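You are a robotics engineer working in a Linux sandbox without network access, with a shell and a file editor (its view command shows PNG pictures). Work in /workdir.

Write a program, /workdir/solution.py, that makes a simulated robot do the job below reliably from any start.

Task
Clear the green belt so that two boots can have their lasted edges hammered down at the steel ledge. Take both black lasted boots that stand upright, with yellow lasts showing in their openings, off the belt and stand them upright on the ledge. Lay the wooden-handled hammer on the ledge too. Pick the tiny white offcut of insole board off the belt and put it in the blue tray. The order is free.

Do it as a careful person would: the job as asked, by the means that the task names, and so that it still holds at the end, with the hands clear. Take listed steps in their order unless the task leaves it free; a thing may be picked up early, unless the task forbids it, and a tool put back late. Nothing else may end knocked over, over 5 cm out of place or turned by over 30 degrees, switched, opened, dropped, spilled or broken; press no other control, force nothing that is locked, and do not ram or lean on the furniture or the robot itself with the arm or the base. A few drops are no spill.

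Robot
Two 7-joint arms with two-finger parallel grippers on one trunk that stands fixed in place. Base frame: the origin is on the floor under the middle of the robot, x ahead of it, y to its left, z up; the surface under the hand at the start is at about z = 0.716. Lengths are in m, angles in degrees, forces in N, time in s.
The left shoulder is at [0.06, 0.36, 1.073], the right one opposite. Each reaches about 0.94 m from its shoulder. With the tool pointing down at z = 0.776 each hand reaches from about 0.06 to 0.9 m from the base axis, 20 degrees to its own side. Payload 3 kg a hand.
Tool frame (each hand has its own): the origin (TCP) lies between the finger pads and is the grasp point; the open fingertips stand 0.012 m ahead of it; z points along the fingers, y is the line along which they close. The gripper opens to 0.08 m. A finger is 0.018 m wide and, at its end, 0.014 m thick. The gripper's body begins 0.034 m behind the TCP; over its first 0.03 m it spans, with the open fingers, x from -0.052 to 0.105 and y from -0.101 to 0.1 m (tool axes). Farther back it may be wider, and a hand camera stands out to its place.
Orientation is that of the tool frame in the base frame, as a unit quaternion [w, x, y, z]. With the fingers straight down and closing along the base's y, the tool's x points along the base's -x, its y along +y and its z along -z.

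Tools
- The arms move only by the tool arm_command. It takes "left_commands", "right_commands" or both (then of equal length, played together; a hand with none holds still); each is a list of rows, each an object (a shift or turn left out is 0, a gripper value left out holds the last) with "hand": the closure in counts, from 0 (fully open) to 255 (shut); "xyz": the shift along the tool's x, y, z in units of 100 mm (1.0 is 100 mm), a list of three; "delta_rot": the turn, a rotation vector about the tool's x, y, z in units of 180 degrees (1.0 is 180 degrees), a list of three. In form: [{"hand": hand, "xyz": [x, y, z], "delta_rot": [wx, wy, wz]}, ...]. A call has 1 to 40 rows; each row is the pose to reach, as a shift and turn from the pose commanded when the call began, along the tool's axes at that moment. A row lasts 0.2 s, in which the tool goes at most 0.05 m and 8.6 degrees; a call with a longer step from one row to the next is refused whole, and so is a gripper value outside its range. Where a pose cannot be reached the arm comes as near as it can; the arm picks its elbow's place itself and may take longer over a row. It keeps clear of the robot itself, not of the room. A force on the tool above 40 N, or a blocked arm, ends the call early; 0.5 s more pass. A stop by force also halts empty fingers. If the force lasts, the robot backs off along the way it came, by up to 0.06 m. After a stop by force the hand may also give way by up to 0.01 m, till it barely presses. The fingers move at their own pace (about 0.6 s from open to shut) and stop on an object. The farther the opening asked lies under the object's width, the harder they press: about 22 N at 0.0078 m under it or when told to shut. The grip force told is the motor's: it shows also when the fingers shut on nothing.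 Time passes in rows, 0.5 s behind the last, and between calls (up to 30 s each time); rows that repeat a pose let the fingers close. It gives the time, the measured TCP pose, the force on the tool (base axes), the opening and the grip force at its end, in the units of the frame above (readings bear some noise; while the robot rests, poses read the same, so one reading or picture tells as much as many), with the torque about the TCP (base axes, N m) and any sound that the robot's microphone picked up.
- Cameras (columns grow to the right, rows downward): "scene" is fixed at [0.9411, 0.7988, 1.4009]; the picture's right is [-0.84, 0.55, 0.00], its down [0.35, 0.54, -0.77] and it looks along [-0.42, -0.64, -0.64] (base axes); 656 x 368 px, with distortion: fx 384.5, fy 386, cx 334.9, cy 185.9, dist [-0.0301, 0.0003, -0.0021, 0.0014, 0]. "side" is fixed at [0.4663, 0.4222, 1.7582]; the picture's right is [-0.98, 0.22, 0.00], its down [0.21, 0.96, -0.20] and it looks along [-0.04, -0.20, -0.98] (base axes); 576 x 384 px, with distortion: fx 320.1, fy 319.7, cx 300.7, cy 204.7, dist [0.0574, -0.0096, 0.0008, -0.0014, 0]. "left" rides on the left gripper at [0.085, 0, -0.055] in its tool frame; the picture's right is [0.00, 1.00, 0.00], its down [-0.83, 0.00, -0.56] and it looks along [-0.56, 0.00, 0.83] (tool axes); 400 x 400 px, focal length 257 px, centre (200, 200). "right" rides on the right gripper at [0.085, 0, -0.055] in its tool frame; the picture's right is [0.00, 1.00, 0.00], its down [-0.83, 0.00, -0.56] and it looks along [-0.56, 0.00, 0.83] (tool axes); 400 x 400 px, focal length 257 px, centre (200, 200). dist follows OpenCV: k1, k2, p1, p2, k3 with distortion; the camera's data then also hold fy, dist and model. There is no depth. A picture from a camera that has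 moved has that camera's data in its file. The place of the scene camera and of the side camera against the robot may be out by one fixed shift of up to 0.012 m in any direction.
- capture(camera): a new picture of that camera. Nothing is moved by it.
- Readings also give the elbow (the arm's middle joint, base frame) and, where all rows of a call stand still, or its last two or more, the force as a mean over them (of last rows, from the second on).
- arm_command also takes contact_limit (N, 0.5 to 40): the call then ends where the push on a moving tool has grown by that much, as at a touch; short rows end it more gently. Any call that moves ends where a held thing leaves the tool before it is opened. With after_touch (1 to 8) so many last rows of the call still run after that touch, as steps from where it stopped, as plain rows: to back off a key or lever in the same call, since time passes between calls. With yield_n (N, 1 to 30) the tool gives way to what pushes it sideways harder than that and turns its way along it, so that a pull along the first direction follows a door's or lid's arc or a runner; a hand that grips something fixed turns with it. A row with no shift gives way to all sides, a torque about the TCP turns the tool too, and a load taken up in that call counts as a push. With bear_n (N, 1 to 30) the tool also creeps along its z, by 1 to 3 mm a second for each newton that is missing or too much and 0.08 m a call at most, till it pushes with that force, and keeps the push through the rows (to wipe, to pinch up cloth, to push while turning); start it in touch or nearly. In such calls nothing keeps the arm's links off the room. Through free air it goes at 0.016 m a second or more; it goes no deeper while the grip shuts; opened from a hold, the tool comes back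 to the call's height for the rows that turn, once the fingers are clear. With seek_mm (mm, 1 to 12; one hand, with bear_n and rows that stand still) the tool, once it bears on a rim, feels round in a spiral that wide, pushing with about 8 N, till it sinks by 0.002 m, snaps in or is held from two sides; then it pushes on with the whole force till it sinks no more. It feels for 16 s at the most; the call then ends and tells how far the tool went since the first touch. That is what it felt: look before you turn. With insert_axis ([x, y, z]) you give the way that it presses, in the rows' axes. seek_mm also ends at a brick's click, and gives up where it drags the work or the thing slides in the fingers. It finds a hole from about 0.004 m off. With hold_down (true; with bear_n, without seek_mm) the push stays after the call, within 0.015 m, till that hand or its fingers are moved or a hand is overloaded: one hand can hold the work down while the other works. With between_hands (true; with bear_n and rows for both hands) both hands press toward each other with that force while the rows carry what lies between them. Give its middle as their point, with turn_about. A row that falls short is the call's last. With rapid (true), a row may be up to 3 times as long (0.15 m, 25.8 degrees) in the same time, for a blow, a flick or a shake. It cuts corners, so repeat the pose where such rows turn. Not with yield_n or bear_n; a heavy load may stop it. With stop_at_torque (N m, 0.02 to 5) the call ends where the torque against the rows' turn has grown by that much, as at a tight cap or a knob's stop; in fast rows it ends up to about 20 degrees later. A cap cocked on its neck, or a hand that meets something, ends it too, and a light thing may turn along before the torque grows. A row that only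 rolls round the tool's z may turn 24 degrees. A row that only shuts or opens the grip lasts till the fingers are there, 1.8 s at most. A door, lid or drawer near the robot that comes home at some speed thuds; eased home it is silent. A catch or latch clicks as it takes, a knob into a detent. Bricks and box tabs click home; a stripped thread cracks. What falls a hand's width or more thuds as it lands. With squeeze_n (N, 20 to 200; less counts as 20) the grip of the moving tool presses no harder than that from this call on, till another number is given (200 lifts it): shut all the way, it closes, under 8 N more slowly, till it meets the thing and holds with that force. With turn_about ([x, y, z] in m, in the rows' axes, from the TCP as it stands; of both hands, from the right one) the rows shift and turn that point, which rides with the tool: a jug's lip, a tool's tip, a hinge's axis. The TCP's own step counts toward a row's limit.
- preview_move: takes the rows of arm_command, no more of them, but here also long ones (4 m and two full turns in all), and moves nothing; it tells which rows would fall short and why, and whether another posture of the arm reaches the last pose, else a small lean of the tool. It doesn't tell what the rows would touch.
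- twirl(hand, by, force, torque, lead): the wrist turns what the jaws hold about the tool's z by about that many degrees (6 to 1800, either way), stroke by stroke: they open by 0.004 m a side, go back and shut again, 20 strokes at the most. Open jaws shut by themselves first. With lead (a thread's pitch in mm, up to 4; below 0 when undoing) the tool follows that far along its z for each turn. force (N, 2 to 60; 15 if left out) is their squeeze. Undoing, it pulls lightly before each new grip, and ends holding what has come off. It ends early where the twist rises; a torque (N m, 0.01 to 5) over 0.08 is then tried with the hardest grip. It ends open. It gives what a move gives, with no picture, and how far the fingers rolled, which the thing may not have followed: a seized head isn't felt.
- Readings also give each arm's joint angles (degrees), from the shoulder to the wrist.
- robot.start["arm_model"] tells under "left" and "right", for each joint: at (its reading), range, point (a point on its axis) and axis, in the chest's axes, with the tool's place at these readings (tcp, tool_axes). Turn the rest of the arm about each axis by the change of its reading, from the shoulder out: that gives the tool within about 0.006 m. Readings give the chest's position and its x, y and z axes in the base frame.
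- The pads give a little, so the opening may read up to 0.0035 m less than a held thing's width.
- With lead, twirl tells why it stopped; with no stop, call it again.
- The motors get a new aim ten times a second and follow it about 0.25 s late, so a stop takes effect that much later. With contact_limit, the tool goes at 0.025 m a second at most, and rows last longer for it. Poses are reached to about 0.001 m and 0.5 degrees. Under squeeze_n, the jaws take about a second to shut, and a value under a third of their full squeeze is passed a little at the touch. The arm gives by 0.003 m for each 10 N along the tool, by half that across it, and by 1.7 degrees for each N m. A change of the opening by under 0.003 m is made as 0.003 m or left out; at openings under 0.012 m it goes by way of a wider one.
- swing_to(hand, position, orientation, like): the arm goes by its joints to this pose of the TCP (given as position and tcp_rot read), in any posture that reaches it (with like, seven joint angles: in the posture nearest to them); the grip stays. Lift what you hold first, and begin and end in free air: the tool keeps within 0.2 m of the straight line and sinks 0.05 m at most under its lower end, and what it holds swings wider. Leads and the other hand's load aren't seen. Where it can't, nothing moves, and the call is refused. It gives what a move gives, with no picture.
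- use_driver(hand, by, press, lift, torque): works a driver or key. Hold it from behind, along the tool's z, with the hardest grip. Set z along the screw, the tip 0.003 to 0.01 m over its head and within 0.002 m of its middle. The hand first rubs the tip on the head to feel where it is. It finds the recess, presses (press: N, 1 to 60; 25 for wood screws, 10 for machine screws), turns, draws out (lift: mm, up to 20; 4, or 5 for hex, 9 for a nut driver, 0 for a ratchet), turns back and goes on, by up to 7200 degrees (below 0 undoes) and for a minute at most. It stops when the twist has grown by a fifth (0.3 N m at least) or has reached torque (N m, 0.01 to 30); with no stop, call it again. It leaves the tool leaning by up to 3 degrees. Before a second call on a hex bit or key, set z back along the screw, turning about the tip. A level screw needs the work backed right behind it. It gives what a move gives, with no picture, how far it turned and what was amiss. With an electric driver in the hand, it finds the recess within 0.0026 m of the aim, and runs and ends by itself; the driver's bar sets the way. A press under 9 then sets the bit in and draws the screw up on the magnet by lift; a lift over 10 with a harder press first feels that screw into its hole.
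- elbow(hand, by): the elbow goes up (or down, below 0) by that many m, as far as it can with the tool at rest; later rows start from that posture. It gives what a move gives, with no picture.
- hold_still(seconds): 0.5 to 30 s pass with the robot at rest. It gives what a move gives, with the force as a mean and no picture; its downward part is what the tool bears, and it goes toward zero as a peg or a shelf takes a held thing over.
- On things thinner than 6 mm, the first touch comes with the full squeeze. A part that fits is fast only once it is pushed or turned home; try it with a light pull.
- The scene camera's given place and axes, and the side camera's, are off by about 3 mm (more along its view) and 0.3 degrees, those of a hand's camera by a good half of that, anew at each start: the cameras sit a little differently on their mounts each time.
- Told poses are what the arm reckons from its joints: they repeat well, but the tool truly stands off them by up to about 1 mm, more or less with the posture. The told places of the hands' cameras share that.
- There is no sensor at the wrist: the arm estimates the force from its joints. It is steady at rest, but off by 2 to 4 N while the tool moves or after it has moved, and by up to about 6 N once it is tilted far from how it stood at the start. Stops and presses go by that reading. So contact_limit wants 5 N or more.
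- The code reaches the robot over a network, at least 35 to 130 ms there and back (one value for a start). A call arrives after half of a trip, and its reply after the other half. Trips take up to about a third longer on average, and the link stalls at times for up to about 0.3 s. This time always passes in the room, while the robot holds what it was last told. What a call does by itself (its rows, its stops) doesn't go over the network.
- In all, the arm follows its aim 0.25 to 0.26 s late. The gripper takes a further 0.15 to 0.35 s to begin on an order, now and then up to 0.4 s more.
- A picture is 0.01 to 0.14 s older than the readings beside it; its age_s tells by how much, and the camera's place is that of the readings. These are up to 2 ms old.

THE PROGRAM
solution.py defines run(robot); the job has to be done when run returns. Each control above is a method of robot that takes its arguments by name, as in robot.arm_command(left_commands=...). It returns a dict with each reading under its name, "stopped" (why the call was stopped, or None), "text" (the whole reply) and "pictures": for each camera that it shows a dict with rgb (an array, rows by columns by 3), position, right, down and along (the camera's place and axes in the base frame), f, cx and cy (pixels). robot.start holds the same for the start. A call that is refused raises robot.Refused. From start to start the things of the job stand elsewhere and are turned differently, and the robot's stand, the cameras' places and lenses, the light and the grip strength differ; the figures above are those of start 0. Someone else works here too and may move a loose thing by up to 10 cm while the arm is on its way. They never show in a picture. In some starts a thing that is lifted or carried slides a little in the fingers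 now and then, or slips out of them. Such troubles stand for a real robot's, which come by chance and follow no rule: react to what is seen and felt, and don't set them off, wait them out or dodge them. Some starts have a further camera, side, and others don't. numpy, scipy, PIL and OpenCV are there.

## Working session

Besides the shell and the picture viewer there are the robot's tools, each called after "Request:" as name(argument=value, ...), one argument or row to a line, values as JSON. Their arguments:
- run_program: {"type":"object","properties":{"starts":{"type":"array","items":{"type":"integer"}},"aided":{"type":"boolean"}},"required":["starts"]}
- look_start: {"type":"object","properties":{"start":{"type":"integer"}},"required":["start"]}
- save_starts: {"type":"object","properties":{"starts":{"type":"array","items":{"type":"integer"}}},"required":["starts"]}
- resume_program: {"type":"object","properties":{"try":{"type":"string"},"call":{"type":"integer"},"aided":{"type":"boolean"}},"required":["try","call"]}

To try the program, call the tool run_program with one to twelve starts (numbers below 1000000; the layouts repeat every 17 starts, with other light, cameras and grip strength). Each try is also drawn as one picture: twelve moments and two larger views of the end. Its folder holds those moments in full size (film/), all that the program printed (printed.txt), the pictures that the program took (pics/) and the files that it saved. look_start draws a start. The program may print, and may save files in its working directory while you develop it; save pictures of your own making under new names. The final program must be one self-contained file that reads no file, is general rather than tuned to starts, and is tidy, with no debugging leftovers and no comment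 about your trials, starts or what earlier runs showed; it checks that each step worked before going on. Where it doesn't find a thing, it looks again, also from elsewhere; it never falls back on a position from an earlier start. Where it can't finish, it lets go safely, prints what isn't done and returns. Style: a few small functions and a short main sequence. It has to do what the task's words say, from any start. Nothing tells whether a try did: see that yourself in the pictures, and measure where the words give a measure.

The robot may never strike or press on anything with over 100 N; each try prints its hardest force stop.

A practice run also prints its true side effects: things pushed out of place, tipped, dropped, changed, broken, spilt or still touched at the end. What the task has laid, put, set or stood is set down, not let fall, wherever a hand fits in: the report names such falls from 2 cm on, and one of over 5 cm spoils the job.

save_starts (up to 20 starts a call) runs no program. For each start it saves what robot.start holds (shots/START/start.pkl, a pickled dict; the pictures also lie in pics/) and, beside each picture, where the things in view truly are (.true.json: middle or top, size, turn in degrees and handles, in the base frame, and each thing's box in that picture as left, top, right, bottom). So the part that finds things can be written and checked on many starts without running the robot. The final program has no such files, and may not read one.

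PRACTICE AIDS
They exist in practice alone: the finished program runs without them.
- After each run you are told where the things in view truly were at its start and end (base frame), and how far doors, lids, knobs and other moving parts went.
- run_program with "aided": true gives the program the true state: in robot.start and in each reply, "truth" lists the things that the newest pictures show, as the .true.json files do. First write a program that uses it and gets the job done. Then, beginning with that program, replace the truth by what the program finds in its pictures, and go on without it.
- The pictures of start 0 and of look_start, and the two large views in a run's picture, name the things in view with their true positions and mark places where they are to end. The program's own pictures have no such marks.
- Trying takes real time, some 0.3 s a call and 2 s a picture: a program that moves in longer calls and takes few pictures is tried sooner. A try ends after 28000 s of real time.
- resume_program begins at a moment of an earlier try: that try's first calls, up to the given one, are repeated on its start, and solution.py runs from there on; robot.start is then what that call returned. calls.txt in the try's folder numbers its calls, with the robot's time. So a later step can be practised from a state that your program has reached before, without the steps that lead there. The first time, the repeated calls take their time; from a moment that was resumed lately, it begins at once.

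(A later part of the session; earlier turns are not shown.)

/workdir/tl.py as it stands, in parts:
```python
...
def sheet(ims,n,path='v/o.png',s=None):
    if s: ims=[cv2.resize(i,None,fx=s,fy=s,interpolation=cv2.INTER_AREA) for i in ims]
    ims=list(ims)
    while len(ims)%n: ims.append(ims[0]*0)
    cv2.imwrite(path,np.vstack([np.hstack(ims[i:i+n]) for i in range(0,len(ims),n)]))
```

View /workdir/v/o.png

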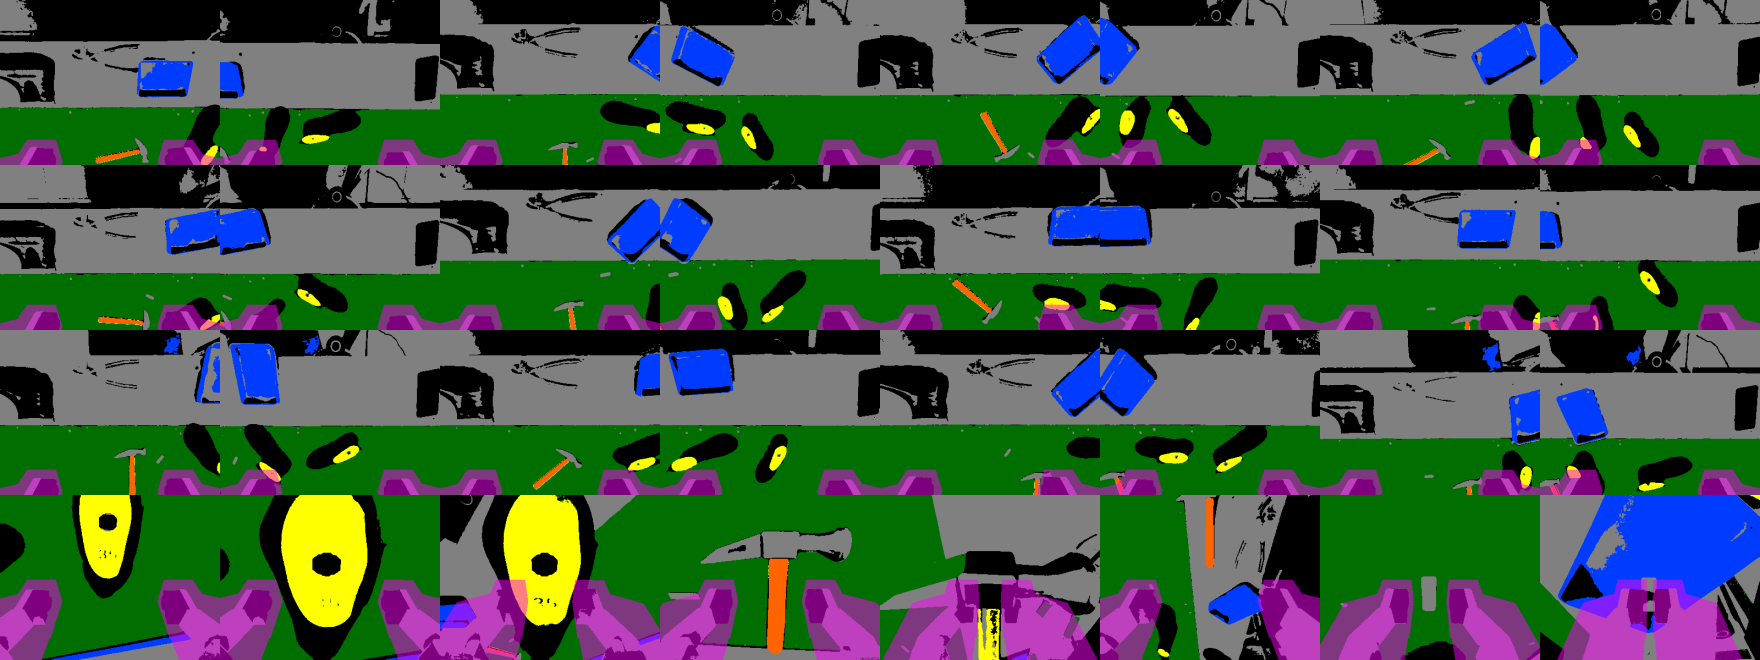

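```bash
cd /workdir; ls; ls src runs | head -80; cat src/a_shapes.py src/b_seeing.py tl.py
```

```text
base.py
carve.py
colours.py
fitboot.py
geo.py
hull.pkl
mont.py
pics
proto.py
protolib.py
runs
shots
show.py
solution.py
src
start0
tl.py
v
views8.pkl
runs:
002_start0
003_start8
004_start8
005_start4
006_start1
006_start2
006_start4
006_start9
007_start17
007_start19
007_start20
007_start22
007_start23
007_start24
007_start27
007_start28
007_start29
007_start30
007_start31
007_start33
008_start27

src:
a_shapes.py
b_seeing.py
"""Clear the belt: stand both boots and lay the hammer on the ledge, put the offcut in the tray.

Things are found by fitting their silhouettes to the pictures of the hand cameras.
The pose of a thing is (x, y, z, yaw), with z at its underside; the pose of a tool is
(x, y, z, yaw, pitch). Lengths are in m and angles in degrees, in the base frame.
"""
from dataclasses import dataclass
from itertools import product

import cv2
import numpy as np
from scipy import ndimage
from scipy.spatial.transform import Rotation

BELT_Z, LEDGE_Z, LEDGE_WIDTH = 0.716, 0.720, 0.22
BELT_COLOUR = np.array([43.0, 93.0, 92.0])
CELL = 0.004
XS, YS = np.arange(0.16, 1.12, CELL), np.arange(-0.64, 1.0, CELL)
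CAMERA_AT = np.array([0.085, 0.0, -0.055])


# ---------------------------------------------------------------- shapes

def loft(*rings):
    """Convex pieces between level ovals, each given as (back, front, half width, height) in mm."""
    a = np.linspace(0, 2 * np.pi, 16, endpoint=False)
    ovals = [np.c_[(back + front + (front - back) * np.cos(a)) / 2, half * np.sin(a), np.full(16, z)]
             for back, front, half, z in rings]
    return [np.vstack(pair) / 1000 for pair in zip(ovals, ovals[1:])]


def box(xs, ys, zs):
    """One convex piece, from its bounds in mm."""
    return [np.array(list(product(xs, ys, zs))) / 1000]


BOOT = {"leather": loft((-112, -12, 32, 2), (-114, 20, 32, 15), (-108, 10, 29, 51), (-99, -10, 25, 93),
                        (-108, -1, 19, 112))
        + loft((-56, 113, 36, 0), (-20, 113, 41, 17), (-45, 95, 36, 33), (-60, 10, 28, 55))
        + box((-111, -104), (-5, 5), (105, 124))}
HAMMERS = [{"wood": box((-111, -10), (-12, 12), (6, 18)) + box((-10, 85), (-10, 10), (9, 21)),
            "steel": box((86, 110), (-50 * side, 35 * side), (6, 28))
            + box((78, 98), (35 * side, 66 * side), (10, 24))} for side in (1, -1)]
OFFCUT = {"board": box((-18, 18), (-5, 5), (0, 3))}
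TRAY = {"blue": box((-80, 80), (-55, 55), (0, 6))
        + [piece for s in (1, -1) for piece in box((-83, 83), (55 * s, 60 * s), (4, 35))
           + box((80 * s, 85 * s), (-58, 58), (4, 35))]}


def wrap(angle):
    return (angle + 180) % 360 - 180


def put(points, poses):
    """Points (n, 3) of a thing in the base frame, for one pose or for many."""
    poses = np.asarray(poses, float)[..., None, :]
    c, s = np.cos(np.radians(poses[..., 3])), np.sin(np.radians(poses[..., 3]))
    x, y, z = np.asarray(points, float).T
    return np.stack(np.broadcast_arrays(c * x - s * y, s * x + c * y, z), -1) + poses[..., :3]


def tool_points(points, poses):
    """Points (n, 3) of the tool frame in the base frame; yaw and pitch 0 is fingers down."""
    poses = np.asarray(poses, float)[..., None, :]
    c, s = np.cos(np.radians(poses[..., 4])), np.sin(np.radians(poses[..., 4]))
    cy, sy = np.cos(np.radians(poses[..., 3])), np.sin(np.radians(poses[..., 3]))
    x, y, z = np.asarray(points, float).T
    ahead = -c * x - s * z
    return np.stack([cy * ahead - sy * y, sy * ahead + cy * y, s * x - c * z], -1) + poses[..., :3]


def fill(image, corners, value):
    """Fill the convex hull of corners, given as (column, row)."""
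    cv2.fillConvexPoly(image, cv2.convexHull(np.round(corners * 16).astype(np.int32)), value, shift=4)


# ---------------------------------------------------------------- seeing

def balanced(rgb):
    """The picture, smoothed and scaled so that the belt has its usual colour."""
    image = cv2.GaussianBlur(rgb.astype(np.float32), (0, 0), 0.7)
    r, g, b = image.transpose(2, 0, 1)
    belt = image[(g > 1.55 * r) & (g > 0.88 * b) & (g > 35)]
    return image * (BELT_COLOUR / np.median(belt, axis=0)).astype(np.float32) if len(belt) > 3000 else image


def colour_masks(image):
    r, g, b = image.transpose(2, 0, 1)
    green = cv2.GaussianBlur(g - (r + b) / 2, (0, 0), 0.7) > 0.13 * g + 1.5
    warm = (g > 1.15 * b + 3) & (r > 0.68 * g)
    yellow, wood = warm & (g > 1.02 * r), (r > 1.05 * g + 2) & (r > 1.25 * b + 4)
    blue = (b > 1.2 * g + 4) & (b > 1.55 * r + 10) & (b > 60)
    belt = green & ~warm
    dark = (np.maximum(g, b) < 75) & ~belt & ~blue & ~wood
    return {"belt": belt, "yellow": yellow, "wood": wood, "blue": blue, "leather": dark | yellow,
            "steel": ~belt & ~wood}


class View:
    """A picture of a hand camera, with masks for the colours that matter."""

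    def __init__(self, picture, tool_pose, opening):
        self.position = np.array(picture["position"])
        self.axes = np.array([picture["right"], picture["down"], picture["along"]])
        self.focal, self.centre = picture["f"], np.array([picture["cx"], picture["cy"]]) - 0.5
        self.image = balanced(picture["rgb"])
        self.masks = colour_masks(self.image)
        fingers = np.zeros(self.image.shape[:2], np.uint8)
        inner = 500 * opening - 2
        for s in (1, -1):
            pad = box((-12, 12), (s * inner, s * (inner + 20)), (-12, 15))
            stem = box((-14, 14), (s * (inner + 3), s * (inner + 36)), (-45, -5))
            fill(fingers, self.pixels(tool_points(pad[0], tool_pose)), 1)
            fill(fingers, self.pixels(tool_points(np.vstack([pad[0][1::2] - [0, 0, 0.012], stem[0]]), tool_pose)), 1)
        self.open = fingers == 0

    def pixels(self, points):
        local = (points - self.position) @ self.axes.T
        return self.centre + self.focal * local[..., :2] / np.maximum(local[..., 2:], 0.005)

    def ground(self, pixels, z):
        """Where the rays through these pixels come down to height z."""
        rays = np.c_[(pixels - self.centre) / self.focal, np.ones(len(pixels))] @ self.axes
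        return self.position + rays * ((z - self.position[2]) / np.minimum(rays[:, 2], -0.01))[:, None]

    def from_above(self, image, z, xs=XS, ys=YS):
        """An image of this view as a map of the plane at height z; 0 where it is not seen."""
        uv = self.pixels(np.stack(np.meshgrid(xs, ys, z, indexing="ij"), -1)[:, :, 0]).astype(np.float32)
        return cv2.remap(image.astype(np.float32), uv[..., 0], uv[..., 1], cv2.INTER_LINEAR)

    def blobs(self, colour, z, least):
        """The patches of a colour, each as points at height z."""
        labels, count = ndimage.label(ndimage.binary_closing(self.masks[colour] & self.open, iterations=2))
        patches = (np.argwhere(labels == n + 1)[:, ::-1] for n in range(count))
        return [self.ground(patch, z) for patch in patches if len(patch) >= least]

    def overlap(self, pieces, pose, colour):
        """How many pixels the pieces cover in the open view, and how many of these have the colour."""
        corners = [self.pixels(put(piece, pose)) for piece in pieces]
        every = np.vstack(corners)
        low, high = (np.clip(edge, 0, self.open.shape[::-1]).astype(int) for edge in (every.min(0), every.max(0) + 2))
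        if (high <= low).any():
            return 0, 0
        cover = np.zeros((high - low)[::-1], np.uint8)
        for piece in corners:
            fill(cover, piece - low, 1)
        window = np.s_[low[1]:high[1], low[0]:high[0]]
        cover = (cover > 0) & self.open[window]
        return np.count_nonzero(cover), np.count_nonzero(cover & self.masks[colour][window])


def match(shape, pose, views):
    """Pixels of the right colour less pixels of a wrong one under the shape, and the share that is right."""
    covered, right = np.sum([view.overlap(pieces, pose, colour)
                             for colour, pieces in shape.items() for view in views], axis=0)
    return 2 * right - covered, right / max(covered, 200)


def fit(shape, pose, views):
    """The best matching pose near the given one."""
    pose = np.array(pose, float)
    best = match(shape, pose, views)
    for step in (0.008, 0.004, 0.002, 0.001):
        for _ in range(12):
            shifts = [np.r_[put([move], [0, 0, 0, pose[3]])[0], turn] for s in (step, -step)
                      for move, turn in (((s, 0, 0), 0), ((0, s, 0), 0), ((0, 0, 0), 570 * s),
                                         ((0, s / 2, 0), 450 * s), ((0, s / 2, 0), -450 * s))]
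            score, shift = max(((match(shape, pose + shift, views), shift) for shift in shifts), key=lambda m: m[0])
            if score[0] <= best[0]:
                break
            best, pose = score, pose + shift
    return pose, best


def long_axis(points):
    """Middle, direction, length and width of a patch of points."""
    middle = points.mean(axis=0)
    spread, axes = np.linalg.eigh(np.cov(points[:, :2].T))
    width, length = np.sqrt(12 * np.abs(spread))
    return middle, np.degrees(np.arctan2(axes[1, 1], axes[0, 1])), length, width


import glob,pickle,numpy as np,cv2
from scipy.spatial.transform import Rotation as Rot
def load_src():
    import types,sys
    m=types.ModuleType('sol'); sys.modules['sol']=m
    exec(''.join(open(f).read() for f in sorted(glob.glob('/workdir/src/*.py'))),m.__dict__); return m
def tool_from_cam(p):
    y=np.array(p['right']); x=-0.827*p['down']-0.562*p['along']; z=np.cross(x,y)
    yaw=np.degrees(np.arctan2(-y[0],y[1])); pitch=np.degrees(np.arcsin(x[2]))
    return np.r_[p['position']-0.085*x+0.055*z,yaw,pitch]
def mk(S,v): return S.View(v[1],tool_from_cam(v[1]),v[3])
def paint(V):
    o=np.full(V.image.shape,128,np.uint8)
    for k,c in [('belt',(0,110,0)),('leather',(0,0,0)),('yellow',(0,255,255)),('wood',(0,100,255)),('blue',(255,60,0))]: o[V.masks[k]]=c
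    o[~V.open]=o[~V.open]//2+np.array([127,0,127],np.uint8); return o
def sheet(ims,n,path='v/o.png',s=None):
    if s: ims=[cv2.resize(i,None,fx=s,fy=s,interpolation=cv2.INTER_AREA) for i in ims]
    ims=list(ims)
    while len(ims)%n: ims.append(ims[0]*0)
    cv2.imwrite(path,np.vstack([np.hstack(ims[i:i+n]) for i in range(0,len(ims),n)]))
```

```bash
cd /workdir; cat protolib.py; cat proto.py; cat show.py; cat mont.py
```

```text
import numpy as np, pickle
from scipy.spatial.transform import Rotation as Rot
DOWN=Rot.from_matrix(np.diag([-1.,1,-1]))
def ori(yaw,tilt=0): return Rot.from_euler('z',yaw,degrees=True)*DOWN*Rot.from_euler('y',tilt,degrees=True)
def wrap(a): return (a+180)%360-180
S={}
def note(r):
    for t in r.get('truth',[]):
        if t['name'] in('lasted boot','shoe hammer','insole offcut','scrap tray'):
            k=t['name']
            if k=='lasted boot':
                c=[kk for kk in S if kk.startswith('boot')]
                c=[kk for kk in c if np.linalg.norm(np.array(S[kk]['centre'])-t['centre'])<0.001]
                if c: S[c[0]]=t; continue
                c=[kk for kk in S if kk.startswith('boot')]
                if len(c)<2: k='boot%d'%len(c)
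                else:
                    others=[u for u in r['truth'] if u['name']=='lasted boot' and u is not t]
                    k=min(c,key=lambda kk:np.linalg.norm(np.array(S[kk]['centre'])-t['centre'])-(np.linalg.norm(np.array(S[kk]['centre'])-others[0]['centre']) if others else 0))
            if k in S and np.linalg.norm(np.array(S[k]['centre'])-t['centre'])>0.002: print('      ~',k,t['centre'],t['yaw'],t['tilt'])
            S[k]=t
class Arm:
    def __init__(s,robot,name):
        s.robot=robot; s.name=name; s.r=robot.start; s.yaw=0.; s.tilt=0.; s.sg=1 if name=='left' else -1
    @property
    def p(s): return np.array(s.r[s.name+'_position'])
    @property
    def R(s):
        w,x,y,z=s.r[s.name+'_tcp_rot']; return Rot.from_quat([x,y,z,w])
    def ok(s,p,yaw):
        az=np.degrees(np.arctan2(p[1]-0.36*s.sg,p[0]-0.06)); return -190<s.sg*(yaw-az)<100
    def go(s,p,yaw=None,tilt=0,step=0.04,hand=None,tag='',**kw):
        yaw=s.yaw if yaw is None else yaw
        p=np.array(p,float);p0=s.p
        n=max(1,int(np.ceil(max(np.linalg.norm(p-p0)/step,np.hypot(yaw-s.yaw,tilt-s.tilt)/8))))
        poses=[(p0+(p-p0)*k/n,ori(s.yaw+(yaw-s.yaw)*k/n,s.tilt+(tilt-s.tilt)*k/n)) for k in range(1,n+1)]
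        m=20 if abs(yaw-s.yaw)>160 else 40
        s.yaw,s.tilt=yaw,tilt
        for i in range(0,n,m):
            rows=[{'xyz':list(s.R.inv().apply(q-s.p)*10),'delta_rot':list((s.R.inv()*Q).as_rotvec()/np.pi)} for q,Q in poses[i:i+m]]
            if hand is not None:
                for o in rows:o['hand']=hand
            s.r=s.robot.arm_command(**{s.name+'_commands':rows},**kw)
            if s.r['stopped']:
                print('  STOP',s.r['stopped'][:100])
                y=s.R.apply([0,1,0]); m_=np.degrees(np.arctan2(-y[0],y[1])); q=s.r[s.name+'_joint angles']
                est=np.degrees(np.arctan2(s.p[1]-0.36*s.sg,s.p[0]-0.06))+s.sg*q[6]
                s.yaw=est+wrap(m_-est); break
        s.info(tag+' err %.4f'%np.linalg.norm(s.p-p))
    def grip(s,h,**kw):
        s.r=s.robot.arm_command(**{s.name+'_commands':[{'hand':h}]},**kw); s.info('grip')
    def info(s,tag=''):
        r=s.r;n=s.name
        print(n[0],tag,r['t'],r[n+'_position'],'F',r[n+'_force'],'w',r[n+'_width'],r[n+'_gripper_force'],'q',r[n+'_joint angles'],'el',r[n+'_elbow'],[(k,v) for k,v in r.items() if 'sound' in k or 'hear' in k] or '')
        note(r)
    def look(s,tag,cam=None):
        cam=cam or s.name
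        r=s.robot.capture(camera=cam); VIEWS.append((tag,r['pictures'][cam],r['truth'],s.r[s.name+'_width'])); note(r)
    def camera_to(s,cam,yaw,tilt): s.go(np.array(cam)-ori(yaw,tilt).apply([0.085,0,-0.055]),yaw,tilt,tag='view')
VIEWS=[]
def dirv(yaw): return np.array([np.cos(np.radians(yaw)),np.sin(np.radians(yaw)),0])
def job(A,key,gx,gz,spot,spot_yaws,carry,width,dz):
    for attempt in range(3):
        def grasp():
            t=S[key]; g=np.array(t['centre'])+dirv(t['yaw'])*gx; g[2]=gz; return g,t['yaw']
        g,ty=grasp()
        if S[key]['tilt']>20 and key!='insole offcut' and S[key]['tilt']<160: print('FALLEN');return
        opts=[(abs(y0-A.yaw)*0.3+abs(wrap(sy-ty)),y0,wrap(sy-ty),sy) for y0 in wrap(ty)+180*np.arange(-2,3) for sy in spot_yaws(ty) if A.ok(g,y0) and A.ok(spot,y0+wrap(sy-ty))]
        _,y0,d,sy=min(opts)
        print('==',key,g,ty,'->',spot,sy)
        A.go([A.p[0],A.p[1],max(A.p[2],0.93)])
        A.camera_to(np.r_[S[key]['centre'][:2],gz+0.27]+dirv(y0)*-0.1,y0,10); A.look('over '+key)
        g,t2=grasp(); y0+=wrap(t2-ty); d=wrap(sy-t2)
        A.go(g+[0,0,0.1],y0,hand=width,tag='hover'); A.look('hover '+key)
        g,t3=grasp(); y0+=wrap(t3-t2); d=wrap(sy-t3)
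        A.go(g+[0,0,0.045],y0,tag='low'); A.look('low '+key)
        if np.linalg.norm(grasp()[0]-g)>0.004: print('MOVED LATE'); continue
        if key=='insole offcut':
            A.go(g+[0,0,0.004],step=0.01,contact_limit=6)
            A.go(g-[0,0,0.004],step=0.001,contact_limit=5,tag='touch'); A.go(A.p+[0,0,0.0007],tag='off')
        else: A.go(g,step=0.004,contact_limit=8,tag='down')
        A.look('at '+key)
        if np.linalg.norm(grasp()[0]-g)>0.004: print('MOVED VERY LATE'); continue
        A.grip(255,squeeze_n=20 if key=='insole offcut' else 200); z=A.p[2]
        A.go(A.p+[0,0,0.03],step=0.01,tag='lift'); A.look('held '+key)
        A.go(np.r_[A.p[:2],gz+carry],step=0.02,tag='lift')
        if key=='insole offcut': spot=S['scrap tray']['centre']
        q=np.r_[spot[:2],gz+carry]+dirv(sy)*gx
        if A.r[A.name+'_width']>0.003: A.go(q,y0+d,step=0.025,tag='carry'); A.look('carried '+key)
        if A.r[A.name+'_width']<0.003: print('LOST',A.r['text'][-300:]); A.grip(0); A.look('lost','scene'); continue
        if key=='insole offcut' and np.linalg.norm(np.array(S['scrap tray']['centre'])-spot)>0.01:
            q=np.r_[S['scrap tray']['centre'][:2],gz+carry]; A.go(q,tag='tray moved')
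        A.go(np.r_[q[:2],z+dz+0.012],step=0.01,contact_limit=8,tag='lower')
        A.go(np.r_[q[:2],z+dz-0.008],step=0.0015,contact_limit=5,tag='set')
        A.grip(width); A.go(A.p+[0,0,0.06],step=0.015); A.look('left '+key); A.go(np.r_[A.p[:2],0.98],hand=0); A.look('placed '+key)
        return
import numpy as np, pickle
from scipy.spatial.transform import Rotation as Rot
DOWN=Rot.from_matrix(np.diag([-1.,1,-1]))
def ori(yaw,tilt=0): return Rot.from_euler('z',yaw,degrees=True)*DOWN*Rot.from_euler('y',tilt,degrees=True)
def wrap(a): return (a+180)%360-180
S={}
def note(r):
    for t in r.get('truth',[]):
        if t['name'] in('lasted boot','shoe hammer','insole offcut','scrap tray'):
            k=t['name']
            if k=='lasted boot':
                c=[kk for kk in S if kk.startswith('boot')]
                c=[kk for kk in c if np.linalg.norm(np.array(S[kk]['centre'])-t['centre'])<0.001]
                if c: S[c[0]]=t; continue
                c=[kk for kk in S if kk.startswith('boot')]
                if len(c)<2: k='boot%d'%len(c)
                else:
                    others=[u for u in r['truth'] if u['name']=='lasted boot' and u is not t]
                    k=min(c,key=lambda kk:np.linalg.norm(np.array(S[kk]['centre'])-t['centre'])-(np.linalg.norm(np.array(S[kk]['centre'])-others[0]['centre']) if others else 0))
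            if k in S and np.linalg.norm(np.array(S[k]['centre'])-t['centre'])>0.002: print('      ~',k,t['centre'],t['yaw'],t['tilt'])
            S[k]=t
class Arm:
    def __init__(s,robot,name):
        s.robot=robot; s.name=name; s.r=robot.start; s.yaw=0.; s.tilt=0.; s.sg=1 if name=='left' else -1
    @property
    def p(s): return np.array(s.r[s.name+'_position'])
    @property
    def R(s):
        w,x,y,z=s.r[s.name+'_tcp_rot']; return Rot.from_quat([x,y,z,w])
    def ok(s,p,yaw):
        az=np.degrees(np.arctan2(p[1]-0.36*s.sg,p[0]-0.06)); return -190<s.sg*(yaw-az)<100
    def go(s,p,yaw=None,tilt=0,step=0.04,hand=None,tag='',**kw):
        yaw=s.yaw if yaw is None else yaw
        p=np.array(p,float);p0=s.p
        n=max(1,int(np.ceil(max(np.linalg.norm(p-p0)/step,np.hypot(yaw-s.yaw,tilt-s.tilt)/8))))
        poses=[(p0+(p-p0)*k/n,ori(s.yaw+(yaw-s.yaw)*k/n,s.tilt+(tilt-s.tilt)*k/n)) for k in range(1,n+1)]
        m=20 if abs(yaw-s.yaw)>160 else 40
        s.yaw,s.tilt=yaw,tilt
        for i in range(0,n,m):
            rows=[{'xyz':list(s.R.inv().apply(q-s.p)*10),'delta_rot':list((s.R.inv()*Q).as_rotvec()/np.pi)} for q,Q in poses[i:i+m]]
            if hand is not None:
                for o in rows:o['hand']=hand
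            s.r=s.robot.arm_command(**{s.name+'_commands':rows},**kw)
            if s.r['stopped']:
                print('  STOP',s.r['stopped'][:100])
                y=s.R.apply([0,1,0]); m_=np.degrees(np.arctan2(-y[0],y[1])); q=s.r[s.name+'_joint angles']
                est=np.degrees(np.arctan2(s.p[1]-0.36*s.sg,s.p[0]-0.06))+s.sg*q[6]
                s.yaw=est+wrap(m_-est); break
        s.info(tag+' err %.4f'%np.linalg.norm(s.p-p))
    def grip(s,h,**kw):
        s.r=s.robot.arm_command(**{s.name+'_commands':[{'hand':h}]},**kw); s.info('grip')
    def info(s,tag=''):
        r=s.r;n=s.name
        print(n[0],tag,r['t'],r[n+'_position'],'F',r[n+'_force'],'w',r[n+'_width'],r[n+'_gripper_force'],'q',r[n+'_joint angles'],'el',r[n+'_elbow'],[(k,v) for k,v in r.items() if 'sound' in k or 'hear' in k] or '')
        note(r)
    def look(s,tag,cam=None):
        cam=cam or s.name
        r=s.robot.capture(camera=cam); VIEWS.append((tag,r['pictures'][cam],r['truth'],s.r[s.name+'_width'])); note(r)
    def camera_to(s,cam,yaw,tilt): s.go(np.array(cam)-ori(yaw,tilt).apply([0.085,0,-0.055]),yaw,tilt,tag='view')
VIEWS=[]
def dirv(yaw): return np.array([np.cos(np.radians(yaw)),np.sin(np.radians(yaw)),0])
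def job(A,key,gx,gz,spot,spot_yaws,carry,width,dz):
    for attempt in range(3):
        def grasp():
            t=S[key]; g=np.array(t['centre'])+dirv(t['yaw'])*gx; g[2]=gz; return g,t['yaw']
        g,ty=grasp()
        if S[key]['tilt']>20 and key!='insole offcut' and S[key]['tilt']<160: print('FALLEN');return
        opts=[(abs(y0-A.yaw)*0.3+abs(wrap(sy-ty)),y0,wrap(sy-ty),sy) for y0 in wrap(ty)+180*np.arange(-2,3) for sy in spot_yaws(ty) if A.ok(g,y0) and A.ok(spot,y0+wrap(sy-ty))]
        _,y0,d,sy=min(opts)
        print('==',key,g,ty,'->',spot,sy)
        A.go([A.p[0],A.p[1],max(A.p[2],0.93)])
        A.camera_to(np.r_[S[key]['centre'][:2],gz+0.27]+dirv(y0)*-0.1,y0,10); A.look('over '+key)
        g,t2=grasp(); y0+=wrap(t2-ty); d=wrap(sy-t2)
        A.go(g+[0,0,0.1],y0,hand=width,tag='hover'); A.look('hover '+key)
        g,t3=grasp(); y0+=wrap(t3-t2); d=wrap(sy-t3)
        A.go(g+[0,0,0.045],y0,tag='low'); A.look('low '+key)
        if np.linalg.norm(grasp()[0]-g)>0.004: print('MOVED LATE'); continue
        if key=='insole offcut':
            A.go(g+[0,0,0.004],step=0.01,contact_limit=6)
            A.go(g-[0,0,0.004],step=0.001,contact_limit=5,tag='touch'); A.go(A.p+[0,0,0.0007],tag='off')
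        else: A.go(g,step=0.004,contact_limit=8,tag='down')
        A.look('at '+key)
        if np.linalg.norm(grasp()[0]-g)>0.004: print('MOVED VERY LATE'); continue
        A.grip(255,squeeze_n=20 if key=='insole offcut' else 200); z=A.p[2]
        A.go(A.p+[0,0,0.03],step=0.01,tag='lift'); A.look('held '+key)
        A.go(np.r_[A.p[:2],gz+carry],step=0.02,tag='lift')
        if key=='insole offcut': spot=S['scrap tray']['centre']
        q=np.r_[spot[:2],gz+carry]+dirv(sy)*gx
        if A.r[A.name+'_width']>0.003: A.go(q,y0+d,step=0.025,tag='carry'); A.look('carried '+key)
        if A.r[A.name+'_width']<0.003: print('LOST',A.r['text'][-300:]); A.grip(0); A.look('lost','scene'); continue
        if key=='insole offcut' and np.linalg.norm(np.array(S['scrap tray']['centre'])-spot)>0.01:
            q=np.r_[S['scrap tray']['centre'][:2],gz+carry]; A.go(q,tag='tray moved')
        A.go(np.r_[q[:2],z+dz+0.012],step=0.01,contact_limit=8,tag='lower')
        A.go(np.r_[q[:2],z+dz-0.008],step=0.0015,contact_limit=5,tag='set')
        A.grip(width); A.go(A.p+[0,0,0.06],step=0.015); A.look('left '+key); A.go(np.r_[A.p[:2],0.98],hand=0); A.look('placed '+key)
        return
def run(robot):
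    note(robot.start)
    xl,yl,_=[t for t in robot.start['truth'] if t['name']=='steel ledge'][0]['top']
    L=Arm(robot,'left');R=Arm(robot,'right')
    try:
        R.camera_to([0.37,-0.07,1.22],0,10); R.look('ledge'); L.camera_to([0.37,0.5,1.22],0,10); L.look('ledge')
        R.camera_to([0.58,-0.05,1.17],0,5); R.look('belt'); L.camera_to([0.56,0.42,1.2],0,5); L.look('belt')
        R.go([0.45,-0.3,1.05],0)
        bs=sorted(['boot0','boot1'],key=lambda k:-S[k]['centre'][1])
        for k,y in zip(bs,[0.64,0.49]):
            job(L,k,-0.02,0.716+0.09,np.array([xl+0.01,y]),lambda ty:[-50,130],0.14,0,0.004)
        L.go([0.45,0.42,1.05],0)
        job(R,'shoe hammer',0.06,0.731,np.array([xl+0.055,yl-0.27]),lambda ty:[-90],0.07,80,0.004)
        job(R,'insole offcut',0,0.728,np.array(S['scrap tray']['centre']),lambda ty:[ty-20,ty+20,ty-70,ty+70],0.06,160,0.007)
        R.go([0.45,-0.1,1.05],0)
        R.camera_to([0.37,-0.07,1.22],0,10); R.look('end'); L.camera_to([0.37,0.5,1.22],0,10); L.look('end')
    finally:
        pickle.dump(VIEWS,open('views.pkl','wb'))
import pickle,json,numpy as np,glob,sys
from PIL import Image
def truth(i):
    T={}
    for f in sorted(glob.glob(f'shots/{i}/pics/*.true.json')):
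        for t in json.load(open(f))['things']:
            k=(t['name'],tuple(t.get('centre',t.get('top'))))
            T[k]=t
    return list(T.values())
if __name__=='__main__':
  for i in range(17):
    s=pickle.load(open(f'shots/{i}/start.pkl','rb'))
    print('==',i,s['left_position'],s['left_tcp_rot'],s['right_position'],s['right_tcp_rot'],s['chest position'],list(s['pictures']),s['pictures']['scene']['position'])
    for t in sorted(truth(i),key=lambda t:t['name']):
        if 'switch' in t['name'] or 'green' in t['name']: continue
        print('   ',t['name'],t.get('centre',t.get('top')),t.get('size'),t.get('yaw'),t.get('tilt'),t.get('foot_top_z'))
import pickle,sys,numpy as np,cv2
V=pickle.load(open(sys.argv[1],'rb'))
idx=[int(a) for a in sys.argv[3:]] or range(len(V))
s=int(sys.argv[2]); ims=[]
for i in idx:
    im=cv2.resize(V[i][1]['rgb'],(s,s),interpolation=cv2.INTER_AREA)[...,::-1].copy()
    cv2.putText(im,f'{i} {V[i][0]}',(2,12),0,0.42,(0,255,255)); ims.append(im)
n=max(1,1600//s)
while len(ims)%n and len(ims)>n: ims.append(ims[0]*0)
cv2.imwrite('v/o.png',np.vstack([np.hstack(ims[i:i+n]) for i in range(0,len(ims),n)]))
```

```bash
cd /workdir; python mont.py runs/007_start17/survey.pkl 400 2>/dev/null || python - <<'E'
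import pickle,cv2,numpy as np,tl
ims=[]
for s in (17,22):
    V,T=pickle.load(open(f'runs/007_start{s}/survey.pkl','rb'))
    ims+=[v[1]['rgb'][...,::-1] for v in V]
tl.sheet(ims,4)
for t in T: print({k:v for k,v in t.items() if k!='box'})
E
```

```text
{'name': 'insole offcut', 'centre': [0.498, 0.081, 0.717], 'size': [0.036, 0.01, 0.003], 'yaw': -76.0, 'tilt': 0, 'foot_top_z': [0.716, 0.719]}
{'name': 'scrap tray', 'centre': [0.339, 0.166, 0.739], 'size': [0.17, 0.12, 0.035], 'yaw': 122.0, 'tilt': 1, 'foot_top_z': [0.72, 0.757]}
{'name': 'shoe hammer', 'centre': [0.729, -0.097, 0.729], 'size': [0.223, 0.118, 0.034], 'yaw': 123.0, 'tilt': 3, 'foot_top_z': [0.708, 0.751]}
{'name': 'steel ledge', 'top': [0.357, 0.15, 0.72], 'size': [0.2, 1.7], 'yaw': 0.0}
{'name': 'lasted boot', 'centre': [0.577, 0.28, 0.779], 'size': [0.226, 0.083, 0.126], 'yaw': -169.0, 'tilt': 0, 'foot_top_z': [0.716, 0.842]}
{'name': 'lasted boot', 'centre': [0.632, 0.47, 0.779], 'size': [0.226, 0.083, 0.126], 'yaw': 29.0, 'tilt': 0, 'foot_top_z': [0.716, 0.842]}
{'name': 'flask cap', 'centre': [0.202, 0.522, 0.636], 'size': [0.066, 0.066, 0.028], 'yaw': 0.0, 'tilt': 0, 'foot_top_z': [0.622, 0.65]}
{'name': 'lasting pincers', 'centre': [0.304, -0.086, 0.728], 'size': [0.217, 0.062, 0.018], 'yaw': -97.0, 'tilt': 1, 'foot_top_z': [0.717, 0.739]}
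{'name': 'line lamp switch', 'centre': [0.067, 0.536, 1.2], 'handles': [[0.067, 0.53, 1.202]], 'moves': 'turns', 'axis': [-1.0, 0.0, 0.0], 'pivot': [0.067, 0.538, 1.2], 'now': 12.0, 'shut_open': [-12.0, 12.0]}
{'name': 'mobile phone', 'centre': [0.36, 0.83, 0.724], 'size': [0.073, 0.152, 0.009], 'yaw': 100.0, 'tilt': 0, 'foot_top_z': [0.72, 0.729]}
```

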